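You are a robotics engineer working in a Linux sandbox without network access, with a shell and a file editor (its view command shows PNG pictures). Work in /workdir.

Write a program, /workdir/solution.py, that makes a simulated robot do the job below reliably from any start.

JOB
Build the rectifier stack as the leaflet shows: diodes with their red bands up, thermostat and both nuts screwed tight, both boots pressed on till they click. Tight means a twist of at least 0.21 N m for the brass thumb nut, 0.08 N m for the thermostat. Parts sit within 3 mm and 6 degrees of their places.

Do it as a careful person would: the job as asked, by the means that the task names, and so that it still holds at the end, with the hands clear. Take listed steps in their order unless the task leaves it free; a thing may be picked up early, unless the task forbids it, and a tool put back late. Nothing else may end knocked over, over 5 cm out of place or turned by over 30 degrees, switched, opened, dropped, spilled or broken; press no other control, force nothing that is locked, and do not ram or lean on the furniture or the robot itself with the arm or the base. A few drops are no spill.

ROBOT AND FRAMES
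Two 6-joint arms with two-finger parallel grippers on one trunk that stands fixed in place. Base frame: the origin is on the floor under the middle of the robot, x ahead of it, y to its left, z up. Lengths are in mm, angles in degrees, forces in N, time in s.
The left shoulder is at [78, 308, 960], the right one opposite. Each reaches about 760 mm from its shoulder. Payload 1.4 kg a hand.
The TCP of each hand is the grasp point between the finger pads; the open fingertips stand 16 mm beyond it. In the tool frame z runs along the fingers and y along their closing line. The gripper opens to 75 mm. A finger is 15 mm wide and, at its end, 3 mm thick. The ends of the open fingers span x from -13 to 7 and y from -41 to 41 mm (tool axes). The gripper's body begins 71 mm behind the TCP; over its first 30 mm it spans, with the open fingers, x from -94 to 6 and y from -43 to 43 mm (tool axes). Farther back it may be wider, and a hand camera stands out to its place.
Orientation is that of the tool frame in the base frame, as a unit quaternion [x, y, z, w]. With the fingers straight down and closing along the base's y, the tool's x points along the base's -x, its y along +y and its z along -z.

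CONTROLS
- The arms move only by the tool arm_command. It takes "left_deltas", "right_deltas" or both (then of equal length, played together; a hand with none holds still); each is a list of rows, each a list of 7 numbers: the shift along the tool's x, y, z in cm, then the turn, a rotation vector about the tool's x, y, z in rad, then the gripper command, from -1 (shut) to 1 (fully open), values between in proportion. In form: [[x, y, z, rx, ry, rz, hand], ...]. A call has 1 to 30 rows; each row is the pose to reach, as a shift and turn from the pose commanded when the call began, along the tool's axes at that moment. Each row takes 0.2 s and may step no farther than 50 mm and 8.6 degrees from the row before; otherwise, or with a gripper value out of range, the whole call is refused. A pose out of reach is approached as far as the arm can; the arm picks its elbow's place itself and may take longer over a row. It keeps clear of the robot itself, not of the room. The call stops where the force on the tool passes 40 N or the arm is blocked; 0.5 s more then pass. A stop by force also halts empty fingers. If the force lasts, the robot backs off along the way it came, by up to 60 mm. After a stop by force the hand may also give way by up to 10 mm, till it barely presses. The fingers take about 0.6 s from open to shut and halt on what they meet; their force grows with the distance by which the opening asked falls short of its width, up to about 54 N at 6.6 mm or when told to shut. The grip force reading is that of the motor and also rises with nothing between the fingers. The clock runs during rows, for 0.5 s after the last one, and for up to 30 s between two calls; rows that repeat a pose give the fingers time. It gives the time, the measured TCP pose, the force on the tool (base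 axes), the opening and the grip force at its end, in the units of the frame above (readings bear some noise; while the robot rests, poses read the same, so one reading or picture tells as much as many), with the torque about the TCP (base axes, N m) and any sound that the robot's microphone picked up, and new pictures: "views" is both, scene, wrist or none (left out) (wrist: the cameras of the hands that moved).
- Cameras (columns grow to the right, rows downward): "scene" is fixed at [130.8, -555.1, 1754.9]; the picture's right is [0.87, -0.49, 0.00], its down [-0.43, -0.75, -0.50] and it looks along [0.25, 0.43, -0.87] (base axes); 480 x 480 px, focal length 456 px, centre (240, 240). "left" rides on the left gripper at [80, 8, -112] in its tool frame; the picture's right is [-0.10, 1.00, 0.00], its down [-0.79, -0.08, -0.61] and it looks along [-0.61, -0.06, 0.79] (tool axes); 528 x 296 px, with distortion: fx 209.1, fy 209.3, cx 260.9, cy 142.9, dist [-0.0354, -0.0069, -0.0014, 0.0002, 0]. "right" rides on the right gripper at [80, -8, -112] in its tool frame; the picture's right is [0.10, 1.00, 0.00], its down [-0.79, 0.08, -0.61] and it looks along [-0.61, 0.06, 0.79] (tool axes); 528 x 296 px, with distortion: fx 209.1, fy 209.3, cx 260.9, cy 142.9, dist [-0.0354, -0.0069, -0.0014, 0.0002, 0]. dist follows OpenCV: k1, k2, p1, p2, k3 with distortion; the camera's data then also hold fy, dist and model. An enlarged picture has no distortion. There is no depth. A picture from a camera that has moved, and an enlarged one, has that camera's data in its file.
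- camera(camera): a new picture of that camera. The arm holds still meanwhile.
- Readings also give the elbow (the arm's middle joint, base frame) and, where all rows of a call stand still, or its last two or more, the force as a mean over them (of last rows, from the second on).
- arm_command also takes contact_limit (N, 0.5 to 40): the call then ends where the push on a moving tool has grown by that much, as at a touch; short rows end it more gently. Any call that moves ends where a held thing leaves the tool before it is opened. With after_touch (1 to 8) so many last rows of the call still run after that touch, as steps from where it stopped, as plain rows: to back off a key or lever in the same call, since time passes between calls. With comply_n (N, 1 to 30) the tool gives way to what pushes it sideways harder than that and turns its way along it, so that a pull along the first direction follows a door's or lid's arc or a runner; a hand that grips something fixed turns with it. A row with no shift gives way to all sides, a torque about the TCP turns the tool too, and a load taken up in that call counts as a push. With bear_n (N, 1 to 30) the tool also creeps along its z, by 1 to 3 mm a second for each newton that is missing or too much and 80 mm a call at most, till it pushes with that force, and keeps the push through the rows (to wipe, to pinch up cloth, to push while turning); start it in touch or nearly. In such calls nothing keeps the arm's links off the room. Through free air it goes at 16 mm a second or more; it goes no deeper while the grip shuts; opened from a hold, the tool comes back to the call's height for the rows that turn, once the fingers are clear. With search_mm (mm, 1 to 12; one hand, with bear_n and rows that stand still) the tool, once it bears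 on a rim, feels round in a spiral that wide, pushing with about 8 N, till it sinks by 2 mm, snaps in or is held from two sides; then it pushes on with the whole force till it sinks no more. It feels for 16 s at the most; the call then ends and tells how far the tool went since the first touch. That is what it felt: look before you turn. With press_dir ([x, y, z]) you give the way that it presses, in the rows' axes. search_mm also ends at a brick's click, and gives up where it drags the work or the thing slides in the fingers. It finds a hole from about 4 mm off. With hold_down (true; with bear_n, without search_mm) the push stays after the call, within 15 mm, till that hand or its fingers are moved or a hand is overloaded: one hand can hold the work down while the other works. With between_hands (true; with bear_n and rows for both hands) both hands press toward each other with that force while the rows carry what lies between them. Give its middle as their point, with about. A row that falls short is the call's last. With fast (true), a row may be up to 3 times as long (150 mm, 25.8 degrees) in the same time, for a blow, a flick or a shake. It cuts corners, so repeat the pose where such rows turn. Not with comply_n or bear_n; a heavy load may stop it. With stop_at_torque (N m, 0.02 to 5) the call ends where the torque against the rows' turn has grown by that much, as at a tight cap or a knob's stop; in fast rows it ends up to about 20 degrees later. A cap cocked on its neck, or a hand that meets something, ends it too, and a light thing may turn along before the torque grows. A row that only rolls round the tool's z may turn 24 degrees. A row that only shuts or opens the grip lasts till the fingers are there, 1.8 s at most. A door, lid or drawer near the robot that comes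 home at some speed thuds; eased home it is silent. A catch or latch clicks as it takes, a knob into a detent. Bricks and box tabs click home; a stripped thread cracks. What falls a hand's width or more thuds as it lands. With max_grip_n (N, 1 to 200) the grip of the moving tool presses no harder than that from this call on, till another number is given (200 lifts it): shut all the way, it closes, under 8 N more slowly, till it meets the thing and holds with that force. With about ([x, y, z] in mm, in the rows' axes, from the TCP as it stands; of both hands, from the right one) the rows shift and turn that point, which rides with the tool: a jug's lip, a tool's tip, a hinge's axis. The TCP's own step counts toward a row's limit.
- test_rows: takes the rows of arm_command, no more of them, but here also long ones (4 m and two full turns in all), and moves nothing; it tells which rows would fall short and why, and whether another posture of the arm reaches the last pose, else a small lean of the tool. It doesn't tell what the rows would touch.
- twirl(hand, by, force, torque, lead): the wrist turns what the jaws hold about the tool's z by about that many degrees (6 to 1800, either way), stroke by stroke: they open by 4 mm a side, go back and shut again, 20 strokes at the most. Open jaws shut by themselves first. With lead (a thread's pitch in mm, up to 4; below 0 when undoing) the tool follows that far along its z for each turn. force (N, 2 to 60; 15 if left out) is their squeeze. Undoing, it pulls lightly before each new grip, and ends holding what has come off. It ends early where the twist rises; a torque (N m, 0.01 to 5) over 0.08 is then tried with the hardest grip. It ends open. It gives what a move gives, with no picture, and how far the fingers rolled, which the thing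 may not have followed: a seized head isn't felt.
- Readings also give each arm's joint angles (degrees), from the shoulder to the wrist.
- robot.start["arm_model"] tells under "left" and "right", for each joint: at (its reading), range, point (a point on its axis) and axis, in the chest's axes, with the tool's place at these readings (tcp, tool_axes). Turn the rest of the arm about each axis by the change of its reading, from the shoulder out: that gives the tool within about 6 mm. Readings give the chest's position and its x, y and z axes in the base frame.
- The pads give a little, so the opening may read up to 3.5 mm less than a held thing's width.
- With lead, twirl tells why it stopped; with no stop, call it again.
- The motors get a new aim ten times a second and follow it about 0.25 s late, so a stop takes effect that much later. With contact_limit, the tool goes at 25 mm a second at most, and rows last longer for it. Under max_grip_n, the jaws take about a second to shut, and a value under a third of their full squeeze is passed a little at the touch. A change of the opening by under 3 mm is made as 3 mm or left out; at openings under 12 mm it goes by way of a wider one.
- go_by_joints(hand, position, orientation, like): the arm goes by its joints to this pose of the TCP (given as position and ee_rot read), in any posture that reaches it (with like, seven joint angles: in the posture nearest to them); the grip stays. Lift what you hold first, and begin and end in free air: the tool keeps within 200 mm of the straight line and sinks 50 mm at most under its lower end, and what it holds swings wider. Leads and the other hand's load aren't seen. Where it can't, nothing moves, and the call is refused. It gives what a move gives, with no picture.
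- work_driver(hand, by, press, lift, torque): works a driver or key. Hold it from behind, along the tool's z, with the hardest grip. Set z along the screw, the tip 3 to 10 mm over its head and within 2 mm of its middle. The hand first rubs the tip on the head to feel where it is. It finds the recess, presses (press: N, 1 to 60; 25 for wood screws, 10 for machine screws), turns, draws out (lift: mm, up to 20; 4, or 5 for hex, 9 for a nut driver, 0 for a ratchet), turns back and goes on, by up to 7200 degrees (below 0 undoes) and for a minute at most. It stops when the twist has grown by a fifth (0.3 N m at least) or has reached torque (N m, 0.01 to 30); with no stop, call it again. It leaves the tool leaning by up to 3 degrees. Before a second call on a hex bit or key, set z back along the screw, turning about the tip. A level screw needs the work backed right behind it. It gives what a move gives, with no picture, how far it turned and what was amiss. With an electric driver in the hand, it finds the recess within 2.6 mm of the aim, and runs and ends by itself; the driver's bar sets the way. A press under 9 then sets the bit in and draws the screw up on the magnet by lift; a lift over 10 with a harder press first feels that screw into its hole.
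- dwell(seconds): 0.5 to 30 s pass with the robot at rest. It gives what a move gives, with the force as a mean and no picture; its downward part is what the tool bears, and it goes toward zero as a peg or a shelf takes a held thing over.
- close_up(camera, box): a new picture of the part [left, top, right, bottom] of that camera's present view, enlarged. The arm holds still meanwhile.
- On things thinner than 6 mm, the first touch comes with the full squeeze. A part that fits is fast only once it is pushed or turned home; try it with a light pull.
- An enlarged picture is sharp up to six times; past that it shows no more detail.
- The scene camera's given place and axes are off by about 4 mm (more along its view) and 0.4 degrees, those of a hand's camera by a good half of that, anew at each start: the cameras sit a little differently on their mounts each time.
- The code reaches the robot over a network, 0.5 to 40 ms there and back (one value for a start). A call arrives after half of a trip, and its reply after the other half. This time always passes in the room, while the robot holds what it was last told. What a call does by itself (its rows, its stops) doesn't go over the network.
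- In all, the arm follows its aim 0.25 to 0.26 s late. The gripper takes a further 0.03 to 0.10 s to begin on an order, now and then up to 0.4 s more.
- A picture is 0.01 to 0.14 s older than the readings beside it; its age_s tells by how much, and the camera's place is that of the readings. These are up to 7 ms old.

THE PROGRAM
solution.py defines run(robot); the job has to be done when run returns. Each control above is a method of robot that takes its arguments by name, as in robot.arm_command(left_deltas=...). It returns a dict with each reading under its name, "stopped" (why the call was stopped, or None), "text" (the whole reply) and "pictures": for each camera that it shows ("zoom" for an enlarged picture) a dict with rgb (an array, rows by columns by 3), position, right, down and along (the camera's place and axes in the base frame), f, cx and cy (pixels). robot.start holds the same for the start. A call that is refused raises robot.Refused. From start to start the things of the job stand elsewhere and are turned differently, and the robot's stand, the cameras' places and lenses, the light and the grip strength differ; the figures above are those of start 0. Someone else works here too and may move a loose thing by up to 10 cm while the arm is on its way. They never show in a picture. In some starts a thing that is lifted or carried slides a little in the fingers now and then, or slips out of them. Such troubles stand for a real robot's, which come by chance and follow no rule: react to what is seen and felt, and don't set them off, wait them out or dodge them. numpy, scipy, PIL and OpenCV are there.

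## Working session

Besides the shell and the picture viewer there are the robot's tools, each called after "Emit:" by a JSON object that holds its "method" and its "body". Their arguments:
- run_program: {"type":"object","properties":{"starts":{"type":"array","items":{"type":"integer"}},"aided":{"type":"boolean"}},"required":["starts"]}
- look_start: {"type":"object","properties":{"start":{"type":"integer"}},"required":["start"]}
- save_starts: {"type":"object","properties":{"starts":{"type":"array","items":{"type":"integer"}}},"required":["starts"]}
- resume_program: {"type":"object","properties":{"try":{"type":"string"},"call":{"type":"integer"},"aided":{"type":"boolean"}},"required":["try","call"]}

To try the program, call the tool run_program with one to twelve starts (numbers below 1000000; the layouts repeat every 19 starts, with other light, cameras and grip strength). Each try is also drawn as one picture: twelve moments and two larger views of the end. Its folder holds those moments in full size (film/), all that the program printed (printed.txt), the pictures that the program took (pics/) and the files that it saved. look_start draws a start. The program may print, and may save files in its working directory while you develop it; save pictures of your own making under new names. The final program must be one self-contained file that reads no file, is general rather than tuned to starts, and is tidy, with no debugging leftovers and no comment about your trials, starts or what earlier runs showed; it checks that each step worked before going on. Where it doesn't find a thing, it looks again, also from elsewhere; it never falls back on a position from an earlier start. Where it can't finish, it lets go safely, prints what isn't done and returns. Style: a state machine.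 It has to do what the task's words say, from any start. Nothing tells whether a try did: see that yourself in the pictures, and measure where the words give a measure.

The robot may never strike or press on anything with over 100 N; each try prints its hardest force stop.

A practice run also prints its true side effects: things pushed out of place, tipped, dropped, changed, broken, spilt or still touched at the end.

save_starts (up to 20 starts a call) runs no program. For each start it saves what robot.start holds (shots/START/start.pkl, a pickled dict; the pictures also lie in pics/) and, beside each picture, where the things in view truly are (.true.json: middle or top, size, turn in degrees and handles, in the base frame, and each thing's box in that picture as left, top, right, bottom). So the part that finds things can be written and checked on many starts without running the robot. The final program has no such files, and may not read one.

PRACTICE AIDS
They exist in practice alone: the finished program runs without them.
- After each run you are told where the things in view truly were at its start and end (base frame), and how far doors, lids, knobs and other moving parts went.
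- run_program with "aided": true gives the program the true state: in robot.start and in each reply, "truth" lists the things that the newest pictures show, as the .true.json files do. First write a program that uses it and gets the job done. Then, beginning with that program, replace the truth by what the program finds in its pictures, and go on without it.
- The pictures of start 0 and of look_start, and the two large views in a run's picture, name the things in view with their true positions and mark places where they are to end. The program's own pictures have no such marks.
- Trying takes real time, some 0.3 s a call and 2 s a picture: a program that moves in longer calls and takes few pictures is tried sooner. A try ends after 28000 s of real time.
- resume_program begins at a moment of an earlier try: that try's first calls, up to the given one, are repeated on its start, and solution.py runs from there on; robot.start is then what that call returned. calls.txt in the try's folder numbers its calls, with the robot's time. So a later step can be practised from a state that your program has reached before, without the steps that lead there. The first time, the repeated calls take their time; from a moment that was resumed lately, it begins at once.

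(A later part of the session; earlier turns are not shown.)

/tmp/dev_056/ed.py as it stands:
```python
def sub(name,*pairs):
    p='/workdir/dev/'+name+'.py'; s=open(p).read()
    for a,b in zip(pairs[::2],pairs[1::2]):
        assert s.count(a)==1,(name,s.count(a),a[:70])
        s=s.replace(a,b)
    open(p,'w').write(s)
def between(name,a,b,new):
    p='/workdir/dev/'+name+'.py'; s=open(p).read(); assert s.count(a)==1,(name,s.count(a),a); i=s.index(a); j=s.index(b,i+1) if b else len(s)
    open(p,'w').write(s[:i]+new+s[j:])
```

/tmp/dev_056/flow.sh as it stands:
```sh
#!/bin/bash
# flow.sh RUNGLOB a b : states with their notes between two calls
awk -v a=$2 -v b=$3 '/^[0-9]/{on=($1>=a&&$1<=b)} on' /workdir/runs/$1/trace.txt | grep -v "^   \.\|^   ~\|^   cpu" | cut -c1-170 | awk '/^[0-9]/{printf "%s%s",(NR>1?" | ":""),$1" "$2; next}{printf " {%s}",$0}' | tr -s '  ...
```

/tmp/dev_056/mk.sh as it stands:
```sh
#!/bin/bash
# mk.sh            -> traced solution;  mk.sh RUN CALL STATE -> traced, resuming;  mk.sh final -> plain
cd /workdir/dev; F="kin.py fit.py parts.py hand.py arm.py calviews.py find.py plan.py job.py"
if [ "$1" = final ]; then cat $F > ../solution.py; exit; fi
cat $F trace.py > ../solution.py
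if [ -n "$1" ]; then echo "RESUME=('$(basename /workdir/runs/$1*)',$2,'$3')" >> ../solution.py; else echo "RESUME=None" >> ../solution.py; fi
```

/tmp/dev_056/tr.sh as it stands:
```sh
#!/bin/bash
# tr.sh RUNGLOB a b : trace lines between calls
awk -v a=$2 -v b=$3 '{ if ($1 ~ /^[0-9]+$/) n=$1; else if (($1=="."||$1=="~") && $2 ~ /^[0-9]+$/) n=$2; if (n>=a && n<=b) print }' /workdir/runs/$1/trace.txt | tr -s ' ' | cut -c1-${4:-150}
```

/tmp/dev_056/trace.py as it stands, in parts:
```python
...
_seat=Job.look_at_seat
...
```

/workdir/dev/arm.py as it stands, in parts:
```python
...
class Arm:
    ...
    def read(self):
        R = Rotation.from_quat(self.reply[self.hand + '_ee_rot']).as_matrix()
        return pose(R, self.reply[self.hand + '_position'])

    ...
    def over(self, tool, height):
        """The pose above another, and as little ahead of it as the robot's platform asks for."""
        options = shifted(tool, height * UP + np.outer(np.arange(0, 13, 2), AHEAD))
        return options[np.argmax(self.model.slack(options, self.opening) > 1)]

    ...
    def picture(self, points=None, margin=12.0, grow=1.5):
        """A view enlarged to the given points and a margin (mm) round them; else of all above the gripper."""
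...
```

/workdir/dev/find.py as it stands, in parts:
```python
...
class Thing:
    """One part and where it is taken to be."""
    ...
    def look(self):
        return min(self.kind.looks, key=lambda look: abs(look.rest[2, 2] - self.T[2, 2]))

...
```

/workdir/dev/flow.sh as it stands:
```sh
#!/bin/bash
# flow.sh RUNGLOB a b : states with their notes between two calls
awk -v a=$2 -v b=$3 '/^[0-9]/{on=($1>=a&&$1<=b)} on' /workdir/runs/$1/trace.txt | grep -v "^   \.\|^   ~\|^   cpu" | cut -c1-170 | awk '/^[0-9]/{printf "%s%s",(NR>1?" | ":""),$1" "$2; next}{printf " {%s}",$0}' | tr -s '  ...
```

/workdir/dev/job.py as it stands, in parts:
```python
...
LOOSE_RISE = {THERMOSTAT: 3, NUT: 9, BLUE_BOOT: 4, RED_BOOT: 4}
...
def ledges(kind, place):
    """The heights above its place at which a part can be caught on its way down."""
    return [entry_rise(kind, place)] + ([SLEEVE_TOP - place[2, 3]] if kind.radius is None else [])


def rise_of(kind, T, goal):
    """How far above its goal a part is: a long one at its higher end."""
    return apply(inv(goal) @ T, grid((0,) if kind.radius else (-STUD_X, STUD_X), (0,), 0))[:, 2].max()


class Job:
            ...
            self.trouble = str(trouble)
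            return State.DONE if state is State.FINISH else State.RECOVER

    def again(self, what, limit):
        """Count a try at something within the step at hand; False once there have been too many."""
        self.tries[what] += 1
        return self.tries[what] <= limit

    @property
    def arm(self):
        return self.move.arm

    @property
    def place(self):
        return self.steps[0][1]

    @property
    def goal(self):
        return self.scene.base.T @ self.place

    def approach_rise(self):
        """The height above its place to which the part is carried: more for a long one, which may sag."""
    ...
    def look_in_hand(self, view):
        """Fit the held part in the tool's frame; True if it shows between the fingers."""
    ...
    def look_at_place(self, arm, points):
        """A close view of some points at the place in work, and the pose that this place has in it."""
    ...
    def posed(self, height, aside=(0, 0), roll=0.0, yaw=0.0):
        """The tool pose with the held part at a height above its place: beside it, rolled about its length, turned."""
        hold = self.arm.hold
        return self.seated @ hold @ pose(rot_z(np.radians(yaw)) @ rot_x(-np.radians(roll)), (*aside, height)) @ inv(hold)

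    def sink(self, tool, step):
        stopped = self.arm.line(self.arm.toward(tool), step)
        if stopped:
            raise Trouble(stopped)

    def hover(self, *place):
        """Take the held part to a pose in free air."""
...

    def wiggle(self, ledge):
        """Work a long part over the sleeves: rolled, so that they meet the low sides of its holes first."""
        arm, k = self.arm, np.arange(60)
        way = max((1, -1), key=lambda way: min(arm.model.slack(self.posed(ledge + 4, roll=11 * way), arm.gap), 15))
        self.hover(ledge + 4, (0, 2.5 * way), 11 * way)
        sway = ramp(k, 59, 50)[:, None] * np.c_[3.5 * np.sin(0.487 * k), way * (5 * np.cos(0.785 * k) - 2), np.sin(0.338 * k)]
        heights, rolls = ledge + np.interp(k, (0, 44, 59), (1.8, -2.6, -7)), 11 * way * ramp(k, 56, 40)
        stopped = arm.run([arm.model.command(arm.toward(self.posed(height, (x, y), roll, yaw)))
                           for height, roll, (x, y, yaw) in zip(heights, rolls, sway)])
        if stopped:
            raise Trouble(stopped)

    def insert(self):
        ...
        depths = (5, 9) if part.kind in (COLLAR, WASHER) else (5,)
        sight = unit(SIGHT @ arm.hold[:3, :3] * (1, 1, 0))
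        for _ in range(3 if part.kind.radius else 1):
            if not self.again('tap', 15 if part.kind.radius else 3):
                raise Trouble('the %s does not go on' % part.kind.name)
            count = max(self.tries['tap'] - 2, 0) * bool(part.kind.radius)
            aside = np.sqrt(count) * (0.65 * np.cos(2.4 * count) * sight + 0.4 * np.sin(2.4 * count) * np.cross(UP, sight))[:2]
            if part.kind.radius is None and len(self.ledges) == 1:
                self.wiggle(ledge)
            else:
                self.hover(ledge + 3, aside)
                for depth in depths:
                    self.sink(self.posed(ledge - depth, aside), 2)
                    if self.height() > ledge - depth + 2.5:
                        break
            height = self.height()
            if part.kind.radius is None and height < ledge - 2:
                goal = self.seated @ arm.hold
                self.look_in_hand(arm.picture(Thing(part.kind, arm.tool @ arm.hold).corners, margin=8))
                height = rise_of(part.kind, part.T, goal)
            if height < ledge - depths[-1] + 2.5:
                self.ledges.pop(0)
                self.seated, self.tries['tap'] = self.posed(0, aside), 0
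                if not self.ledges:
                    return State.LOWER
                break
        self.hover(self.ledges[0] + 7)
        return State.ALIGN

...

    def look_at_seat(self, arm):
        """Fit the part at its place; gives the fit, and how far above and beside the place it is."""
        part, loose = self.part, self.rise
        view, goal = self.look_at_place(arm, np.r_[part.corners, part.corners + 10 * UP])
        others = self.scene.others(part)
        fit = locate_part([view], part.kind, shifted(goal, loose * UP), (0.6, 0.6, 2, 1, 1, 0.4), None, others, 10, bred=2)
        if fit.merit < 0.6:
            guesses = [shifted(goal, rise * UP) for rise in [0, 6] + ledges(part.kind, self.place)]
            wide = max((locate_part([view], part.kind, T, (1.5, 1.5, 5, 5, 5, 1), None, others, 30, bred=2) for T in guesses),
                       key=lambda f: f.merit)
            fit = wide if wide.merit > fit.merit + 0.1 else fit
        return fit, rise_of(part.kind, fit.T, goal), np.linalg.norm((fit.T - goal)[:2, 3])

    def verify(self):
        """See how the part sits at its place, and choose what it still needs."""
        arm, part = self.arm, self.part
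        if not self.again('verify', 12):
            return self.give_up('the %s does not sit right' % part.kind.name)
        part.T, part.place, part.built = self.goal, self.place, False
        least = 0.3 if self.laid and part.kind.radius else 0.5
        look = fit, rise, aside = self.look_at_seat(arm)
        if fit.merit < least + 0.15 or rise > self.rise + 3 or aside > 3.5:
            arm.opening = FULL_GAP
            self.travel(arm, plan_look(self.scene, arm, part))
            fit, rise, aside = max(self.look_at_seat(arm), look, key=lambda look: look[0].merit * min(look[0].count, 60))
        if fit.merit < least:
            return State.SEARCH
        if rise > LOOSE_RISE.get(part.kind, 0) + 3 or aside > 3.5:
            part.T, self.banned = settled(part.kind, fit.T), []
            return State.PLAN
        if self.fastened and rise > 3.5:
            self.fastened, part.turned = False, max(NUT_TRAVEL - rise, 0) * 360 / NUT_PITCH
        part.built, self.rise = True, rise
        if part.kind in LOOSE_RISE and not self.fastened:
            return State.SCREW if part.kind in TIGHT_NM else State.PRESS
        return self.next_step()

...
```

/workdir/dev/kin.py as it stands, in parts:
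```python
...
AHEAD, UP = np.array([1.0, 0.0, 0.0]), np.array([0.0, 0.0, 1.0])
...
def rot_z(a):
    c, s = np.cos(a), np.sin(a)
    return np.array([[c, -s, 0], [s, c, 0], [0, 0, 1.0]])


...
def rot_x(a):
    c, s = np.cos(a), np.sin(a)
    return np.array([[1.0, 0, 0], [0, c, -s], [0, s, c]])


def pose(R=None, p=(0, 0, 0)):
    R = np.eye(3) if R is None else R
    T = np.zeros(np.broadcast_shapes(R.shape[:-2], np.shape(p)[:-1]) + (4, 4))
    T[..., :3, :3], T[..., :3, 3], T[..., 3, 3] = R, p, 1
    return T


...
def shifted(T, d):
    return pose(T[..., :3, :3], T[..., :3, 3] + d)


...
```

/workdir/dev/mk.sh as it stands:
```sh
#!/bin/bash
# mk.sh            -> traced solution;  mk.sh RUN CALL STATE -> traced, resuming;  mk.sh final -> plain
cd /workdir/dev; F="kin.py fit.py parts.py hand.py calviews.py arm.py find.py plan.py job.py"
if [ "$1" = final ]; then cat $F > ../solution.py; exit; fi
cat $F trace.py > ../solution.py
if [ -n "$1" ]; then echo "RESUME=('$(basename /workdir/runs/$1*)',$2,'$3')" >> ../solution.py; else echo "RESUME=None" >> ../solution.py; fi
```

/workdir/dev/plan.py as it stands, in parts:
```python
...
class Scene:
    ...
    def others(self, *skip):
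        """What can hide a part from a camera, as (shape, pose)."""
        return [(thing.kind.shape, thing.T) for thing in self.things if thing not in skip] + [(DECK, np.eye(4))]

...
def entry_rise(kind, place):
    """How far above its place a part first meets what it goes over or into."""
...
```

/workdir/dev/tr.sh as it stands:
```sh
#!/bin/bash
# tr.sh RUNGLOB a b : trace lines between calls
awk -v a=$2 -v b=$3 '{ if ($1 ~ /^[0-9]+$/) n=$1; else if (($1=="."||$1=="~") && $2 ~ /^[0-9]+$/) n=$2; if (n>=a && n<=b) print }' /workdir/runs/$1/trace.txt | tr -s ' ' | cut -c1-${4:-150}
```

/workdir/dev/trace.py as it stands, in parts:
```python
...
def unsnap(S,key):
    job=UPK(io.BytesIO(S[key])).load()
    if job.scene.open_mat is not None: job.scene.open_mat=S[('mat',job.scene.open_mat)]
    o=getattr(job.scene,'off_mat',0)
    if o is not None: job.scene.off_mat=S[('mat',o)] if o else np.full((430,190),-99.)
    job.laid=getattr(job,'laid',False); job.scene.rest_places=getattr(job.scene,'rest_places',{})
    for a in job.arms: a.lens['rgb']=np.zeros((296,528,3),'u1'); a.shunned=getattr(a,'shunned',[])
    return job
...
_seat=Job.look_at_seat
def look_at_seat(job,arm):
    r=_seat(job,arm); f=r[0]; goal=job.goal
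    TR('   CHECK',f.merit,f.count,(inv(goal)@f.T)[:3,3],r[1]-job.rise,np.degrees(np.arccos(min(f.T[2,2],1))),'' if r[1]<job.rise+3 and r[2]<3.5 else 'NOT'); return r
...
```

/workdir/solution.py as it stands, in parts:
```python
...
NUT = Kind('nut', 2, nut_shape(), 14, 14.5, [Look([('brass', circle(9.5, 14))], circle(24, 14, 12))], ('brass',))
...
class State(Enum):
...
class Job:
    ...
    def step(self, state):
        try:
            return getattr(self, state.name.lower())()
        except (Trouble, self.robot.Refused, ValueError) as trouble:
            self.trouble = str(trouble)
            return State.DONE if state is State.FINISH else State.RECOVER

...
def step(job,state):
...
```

```bash
cd /workdir/dev && python3 - <<'E'
exec(open('ed.py').read())
sub('arm','''    @property
    def torque(self):''','''    @property
    def force(self):
        return np.array(self.reply[self.hand + '_force'], float)

    @property
    def torque(self):''')
sub('job','''def rise_of(kind, T, goal):''','''def hanging(goal, ledge):
    """Poses in which a round part hangs askew on the tip of what it goes over."""
    return [goal @ pose(rot_z(k * np.pi / 4) @ rot_x(np.radians(tilt)), (0, 0, ledge - tilt / 11))
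            for tilt in (22, 44) for k in range(8)]


def rise_of(kind, T, goal):''',
'''    def wiggle(self, ledge):''','''    def sinks_to(self, height, aside):
        """Lower the held part; False if the hand stays above or is pushed back, as the part may tip in the fingers."""
        self.sink(self.posed(height, aside), 2)
        return self.height() < height + 2.5 and not (self.arm.force[2] > 8 and self.again('pushed back', 6))

    def wiggle(self, ledge):''',
'''                self.wiggle(ledge)
            else:
                self.hover(ledge + 3, aside)
                for depth in depths:
                    self.sink(self.posed(ledge - depth, aside), 2)
                    if self.height() > ledge - depth + 2.5:
                        break
            height = self.height()
            if part.kind.radius is None and height < ledge - 2:
                goal = self.seated @ arm.hold
                self.look_in_hand(arm.picture(Thing(part.kind, arm.tool @ arm.hold).corners, margin=8))
                height = rise_of(part.kind, part.T, goal)
            if height < ledge - depths[-1] + 2.5:
''','''                self.wiggle(ledge)
                past = self.height() < ledge - 2
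            else:
                self.hover(ledge + 3, aside)
                past = all(self.sinks_to(ledge - depth, aside) for depth in depths)
            if past and part.kind.radius is None:
                goal = self.seated @ arm.hold
                self.look_in_hand(arm.picture(Thing(part.kind, arm.tool @ arm.hold).corners, margin=8))
                past = rise_of(part.kind, part.T, goal) < ledge - 2.5
            if past:
''')
between('job','''    def look_at_seat(self, arm):''','''    def verify(self):''','''    def look_at_seat(self, arm, height):
        """Fit the part at its place, or up to a height over it; gives the fit, and how far above and beside the place it is."""
        part, steps = self.part, ledges(self.part.kind, self.place)
        view, goal = self.look_at_place(arm, np.r_[part.corners, part.corners + height * UP])
        search = partial(locate_part, [view], part.kind, others=self.scene.others(part), bred=2)
        fit = search(shifted(goal, self.rise * UP), (0.6, 0.6, 2, 1, 1, 0.4), reach=10)
        level = [shifted(goal, rise * UP) for rise in [0, 6] + steps]
        askew = hanging(goal, steps[0]) if part.kind.radius and height > steps[0] else []
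        for guesses, tilt, enough in ((level, 5, 0.6), (askew, 10, 0.45)):
            if guesses and fit.merit < enough:
                wide = max((search(T, (1.5, 1.5, 5, tilt, tilt, 1), reach=30) for T in guesses), key=lambda f: f.merit)
                fit = wide if wide.merit > fit.merit + 0.1 else fit
        return fit, rise_of(part.kind, fit.T, goal), np.linalg.norm((fit.T - goal)[:2, 3])

''')
sub('job','''        look = fit, rise, aside = self.look_at_seat(arm)''','''        look = fit, rise, aside = self.look_at_seat(arm, 10)''',
'''            fit, rise, aside = max(self.look_at_seat(arm), look, key=lambda look: look[0].merit * min(look[0].count, 60))''',
'''            second = self.look_at_seat(arm, entry_rise(part.kind, self.place) + 10 if part.kind.radius else 10)
            fit, rise, aside = max(second, look, key=lambda look: look[0].merit * min(look[0].count, 60))''',
'''        if rise > LOOSE_RISE.get(part.kind, 0) + 3 or aside > 3.5:''','''        if rise > LOOSE_RISE.get(part.kind, 0) + 3 or aside > 3.5 or fit.T[2, 2] < 0.96:''')
sub('trace','''def look_at_seat(job,arm):
    r=_seat(job,arm)''','''def look_at_seat(job,arm,h):
    r=_seat(job,arm,h)''',"    job.laid=getattr(job,'laid',False);","    job.map_stale=getattr(job,'map_stale',False); job.laid=getattr(job,'laid',False);")
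E
cat ed.py; grep -n -A3 "def look_at_seat" job.py | head; grep -c "def verify" job.py
```

```text
def sub(name,*pairs):
    p='/workdir/dev/'+name+'.py'; s=open(p).read()
    for a,b in zip(pairs[::2],pairs[1::2]):
        assert s.count(a)==1,(name,s.count(a),a[:70])
        s=s.replace(a,b)
    open(p,'w').write(s)
def between(name,a,b,new):
    p='/workdir/dev/'+name+'.py'; s=open(p).read(); assert s.count(a)==1,(name,s.count(a),a); i=s.index(a); j=s.index(b,i+1) if b else len(s)
    open(p,'w').write(s[:i]+new+s[j:])
706:    def look_at_seat(self, arm, height):
707-        """Fit the part at its place, or up to a height over it; gives the fit, and how far above and beside the place it is."""
708-        part, steps = self.part, ledges(self.part.kind, self.place)
709-        view, goal = self.look_at_place(arm, np.r_[part.corners, part.corners + height * UP])
1
```

```bash
cd /workdir/dev && ./mk.sh 057_start309 468 VERIFY && cat >> ../solution.py <<'E'
def experiment(job):
    state=State.VERIFY
    while state is not State.DONE and job.steps[0][0] is not NUT: state=job.step(state)
E
sed -n '465,470p' ../runs/057_start309/calls.txt | cut -c1-120
```

```text
465 890.9 s arm_command
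466 891.8 s arm_command
467 893.1 s arm_command
468 894.8 s arm_command
469 894.8 s close_up
470 894.9 s close_up
```

Emit:
{"method": "resume_program", "body": {"try": "057_start309", "call": 468}}

```text
start 309: the program ran to its end; ended at 1016 s after 84 calls; force stops 0; side effects: none; picture: runs/058_start309/film.png
truly, at the start (base frame, mm): lower heat sink middle [343.0, -157.0, 785.0], turned -172.0 degrees; lower bus bar middle [529.0, 224.0, 752.0], turned -91.0 degrees; upper bus bar middle [425.0, -628.0, 740.0], turned -175.0 degrees; diode locator middle [544.0, -132.0, 745.0], turned -76.0 degrees; disc diode middle [509.0, 391.0, 740.0], turned -173.0 degrees; disc diode middle [447.0, -27.0, 740.0], turned -86.0 degrees; disc diode middle [221.0, 363.0, 740.0], turned -142.0 degrees; upper heat sink middle [637.0, 128.0, 748.0], turned 89.0 degrees; stud sleeve middle [594.0, -349.0, 748.0], turned -25.0 degrees; insulating collar middle [612.0, -530.0, 734.0], turned -45.0 degrees; thrust washer middle [476.0, -583.0, 743.0], turned -64.0 degrees; stud sleeve middle [367.0, -381.0, 748.0], turned 18.0 degrees; insulating collar middle [386.0, -334.0, 734.0], turned 111.0 degrees; thrust washer middle [523.0, -561.0, 743.0], turned -64.0 degrees; blue terminal boot middle [180.0, 32.0, 739.0], turned -105.0 degrees; red terminal boot middle [253.0, 148.0, 739.0], turned 44.0 degrees
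truly, at the end (base frame, mm): lower heat sink middle [343.0, -157.0, 785.0], turned -172.0 degrees; lower bus bar middle [339.0, -124.0, 785.0], turned -172.0 degrees; upper bus bar middle [338.0, -123.0, 809.0], turned -172.0 degrees; diode locator middle [344.0, -157.0, 782.0], turned -172.0 degrees; disc diode middle [291.0, -164.0, 789.0], turned 135.0 degrees; disc diode middle [344.0, -158.0, 789.0], turned -123.0 degrees; disc diode middle [397.0, -151.0, 789.0], turned 91.0 degrees; upper heat sink middle [342.0, -156.0, 821.0], turned 8.0 degrees; stud sleeve middle [247.0, -170.0, 793.0], turned 64.0 degrees; insulating collar middle [247.0, -169.0, 817.0], turned -23.0 degrees; thrust washer middle [247.0, -170.0, 822.0], turned 33.0 degrees; stud sleeve middle [439.0, -144.0, 793.0], turned 42.0 degrees; insulating collar middle [439.0, -144.0, 817.0], turned 179.0 degrees; thrust washer middle [439.0, -145.0, 822.0], turned 19.0 degrees; blue terminal boot middle [180.0, 32.0, 739.0], turned -105.0 degrees; red terminal boot middle [253.0, 148.0, 739.0], turned 44.0 degrees
```

```bash
cd /workdir/dev
./flow.sh '058*309' 468 520; ./tr.sh '058*309' 468 515 150 | tac | awk '!/~/ || !s[$2 $3]++' | tac | grep -v "^ \. " | head -30; ls ../runs/058_start309/o04[67]*.jpg ../runs/058_start309/o048*.jpg | xargs -n1 basename | tr '\n' ' '
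```

```text
468 VERIFY {CHECK 0.30 111 [-1.4 -0.21 24.1] 24.0 15.4 NOT} {CHECK 0.73 139 [-0.63 -0.21 24.6] 24.0 51.2 NOT} | 473 PLAN {move build right lean -26 w 28 cost 6.1 from [245 -170 838] r 229 lying to [245 -171 813]} | 473 INSPECT | 475 PLAN {move relay right lean -11 w 28 cost 6.1 from [246 -170 837] r 229 lying to [470 -280 730]} | 475 INSPECT | 476 GRASP | 481 CARRY | 482 SET_DOWN | 489 PLAN {move build right lean 15 w 28 cost 0.24 from [472 -279 730] r 412 to [245 -171 813]} | 489 INSPECT | 491 GRASP | 496 CARRY | 498 ALIGN | 500 INSERT | 503 LOWER | 508 VERIFY {CHECK 0.73 70 [-1.2 -0.15 -0.07] -0.65 1.1 } | 510 CHOOSE_PART | 510 PLAN {move build right lean 19 w 24 cost 0.46 from [528 -557 742] r 533 to [437 -143 821]} | 510 INSPECT | 513 GRASP | 518 CARRY | 520 ALIGN
468 VERIFY collar
 ~ 470 look_at_base 0.77/0.77 n159 d [0.44 -0.36 0.06] r [-0.19 0.15 -0.06]
 ~ 470 look_at_seat 0.30/0.36 n111 d [1.4 0.44 -3.0] r [-1.3 15.2 -0.00]
 CHECK 0.30 111 [-1.4 -0.21 24.1] 24.0 15.4 NOT
 ~ 473 look_at_base 0.68/0.68 n204 d [-0.39 0.60 0.51] r [0.03 -0.03 0.34]
 ~ 473 look_at_seat 0.73/0.75 n139 d [0.60 0.30 1.0] r [-13.6 3.9 0.14]
 CHECK 0.73 139 [-0.63 -0.21 24.6] 24.0 51.2 NOT
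473 PLAN collar
 move build right lean -26 w 28 cost 6.1 from [245 -170 838] r 229 lying to [245 -171 813]
473 INSPECT collar
 ~ 475 look_at 0.76/0.76 n140 d [0.75 0.24 -0.27] r [-0.08 0.21 0.03]
475 PLAN collar
 move relay right lean -11 w 28 cost 6.1 from [246 -170 837] r 229 lying to [470 -280 730]
475 INSPECT collar
476 GRASP collar
481 CARRY collar
 ~ 482 look_in_hand 0.60/0.60 n111 d [0.60 0.02 -0.37] r [-0.16 -0.26 0.06]
482 SET_DOWN collar
 ~ 484 look_in_hand 0.67/0.67 n112 d [-0.35 0.07 0.75] r [-0.09 -0.34 0.04]
 ~ 489 look_at 0.75/0.76 n140 d [1.9 0.41 1.7] r [-0.05 -0.38 -0.00]
489 PLAN collar
 move build right lean 15 w 28 cost 0.24 from [472 -279 730] r 412 to [245 -171 813]
489 INSPECT collar
 ~ 491 look_at 0.68/0.68 n134 d [0.34 -0.06 -0.33] r [0.30 0.22 0.18]
491 GRASP collar
496 CARRY collar
 ~ 497 look_in_hand 0.80/0.81 n99 d [1.0 0.13 -0.24] r [0.39 0.15 -0.10]
498 ALIGN collar
 ~ 500 look_at_base 0.86/0.86 n171 d [0.77 0.16 0.32] r [-0.13 0.03 -0.18]
 ~ 500 look_in_hand 0.81/0.81 n95 d [0.42 -0.04 -0.63] r [0.12 0.32 -0.04]
o0470_look_at_base.jpg o0470_look_at_seat.jpg o0473_look_at_base.jpg o0473_look_at_seat.jpg o0475_look_at.jpg o0482_look_in_hand.jpg o0484_look_in_hand.jpg o0489_look_at.jpg 
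```

```bash
cd /workdir/dev && cat /tmp/b4.py | head -30; (timeout 550 python3 /tmp/b4.py '056*' > /tmp/e1.txt 2>&1 & timeout 550 python3 /tmp/b4.py '057*' > /tmp/e2.txt 2>&1; wait); cat /tmp/e1.txt /tmp/e2.txt | cut -c1-200
```

```text
exec(open('/workdir/dev/off.py').read())
import time
for d in sorted(sum((glob.glob('/workdir/runs/'+g) for g in sys.argv[1:]),[])):
    if d.endswith('.link') or not os.path.exists(d+'/log.pkl'): continue
    run=os.path.basename(d); P,L,S=runinfo(run)
    k=[k for k in S if k[1]=='SURVEY'][0]
    job=get(run,*k); after=unsnap(S,[q for q in S if q[1]=='SITE_BASE'][0])
    R={m:r for m,name,kk,r in L}
    V=[pic(run,n,job,4) for n in sorted(P) if n<k[0] and R[n-1].get(P[n][1]+'_finger_gap',0)<10]
    job.views=V; job.sweeps=1; t=time.time(); job.survey()
    out=[]
    for th in job.scene.loose:
        o=min(after.scene.of(th.kind),key=lambda o:apart(o.T,th.T)[0],default=None)
        new=o is None or np.linalg.norm(o.middle-th.middle)>6
        if new or th.kind is WASHER or th.quality<0.52: out.append('%s%s %.2f(%s)'%(th.kind.name,short(th.T),th.quality,'NEW' if new else '%.2f'%o.quality))
    print(run[4:],'; '.join(out),'MISSING',[k.name for k in LOOSE_KINDS if len(job.scene.of(k))<k.count],'%.0fs'%(time.time()-t),flush=True)
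    _C.clear()
start228 washer[528, -378, 742] 0.76(0.76); washer[580, -378, 742] 0.69(0.69) MISSING [] 23s
start234 lower bar[648, 436, 739] 0.52(0.52); upper bar[371, -172, 739] 0.43(NEW); washer[543, -312, 736] 0.74(0.74); washer[593, -321, 742] 0.63(0.63) MISSING [] 31s
start235 washer[471, -411, 742] 0.71(0.71); washer[428, -439, 742] 0.68(0.68) MISSING [] 29s
start239 washer[459, -419, 742] 0.75(0.75); washer[506, -394, 742] 0.67(0.67) MISSING ['collar'] 26s
start241 washer[393, -183, 742] 0.74(0.74); washer[445, -192, 742] 0.68(0.68) MISSING [] 20s
start242 washer[621, -380, 742] 0.70(0.70); washer[665, -405, 742] 0.69(0.69) MISSING [] 21s
start243 washer[588, -638, 742] 0.59(0.59); washer[537, -646, 742] 0.57(0.48) MISSING [] 20s
start246 washer[459, -326, 742] 0.69(0.69); washer[412, -296, 748] 0.71(0.71) MISSING [] 21s
start300 washer[542, -647, 742] 0.56(0.57); washer[591, -639, 742] 0.51(0.51) MISSING [] 23s
start301 washer[633, -522, 742] 0.72(0.72); washer[687, -526, 742] 0.68(0.68) MISSING [] 28s
start302 washer[527, -480, 742] 0.73(0.73); washer[578, -471, 742] 0.72(0.72) MISSING [] 26s
start303 washer[414, -297, 742] 0.73(0.73); washer[459, -327, 742] 0.65(0.65) MISSING [] 20s
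start304 washer[530, -381, 742] 0.74(0.74); washer[582, -381, 742] 0.66(0.66) MISSING [] 26s
start305 washer[471, -327, 742] 0.74(0.74); washer[522, -317, 742] 0.66(0.66) MISSING [] 21s
start306 washer[538, -561, 742] 0.73(0.73); washer[587, -542, 742] 0.70(0.69) MISSING [] 20s
start307 washer[559, -404, 742] 0.65(0.65); washer[610, -396, 742] 0.58(0.58) MISSING [] 22s
start308 washer[528, -323, 742] 0.76(0.76); washer[573, -296, 742] 0.68(0.67) MISSING [] 24s
start309 washer[528, -557, 742] 0.68(0.68); washer[480, -581, 742] 0.63(0.69) MISSING [] 21s
```

```bash
cd /workdir/dev && ./mk.sh && tail -1 ../solution.py
```

```text
RESUME=None
```

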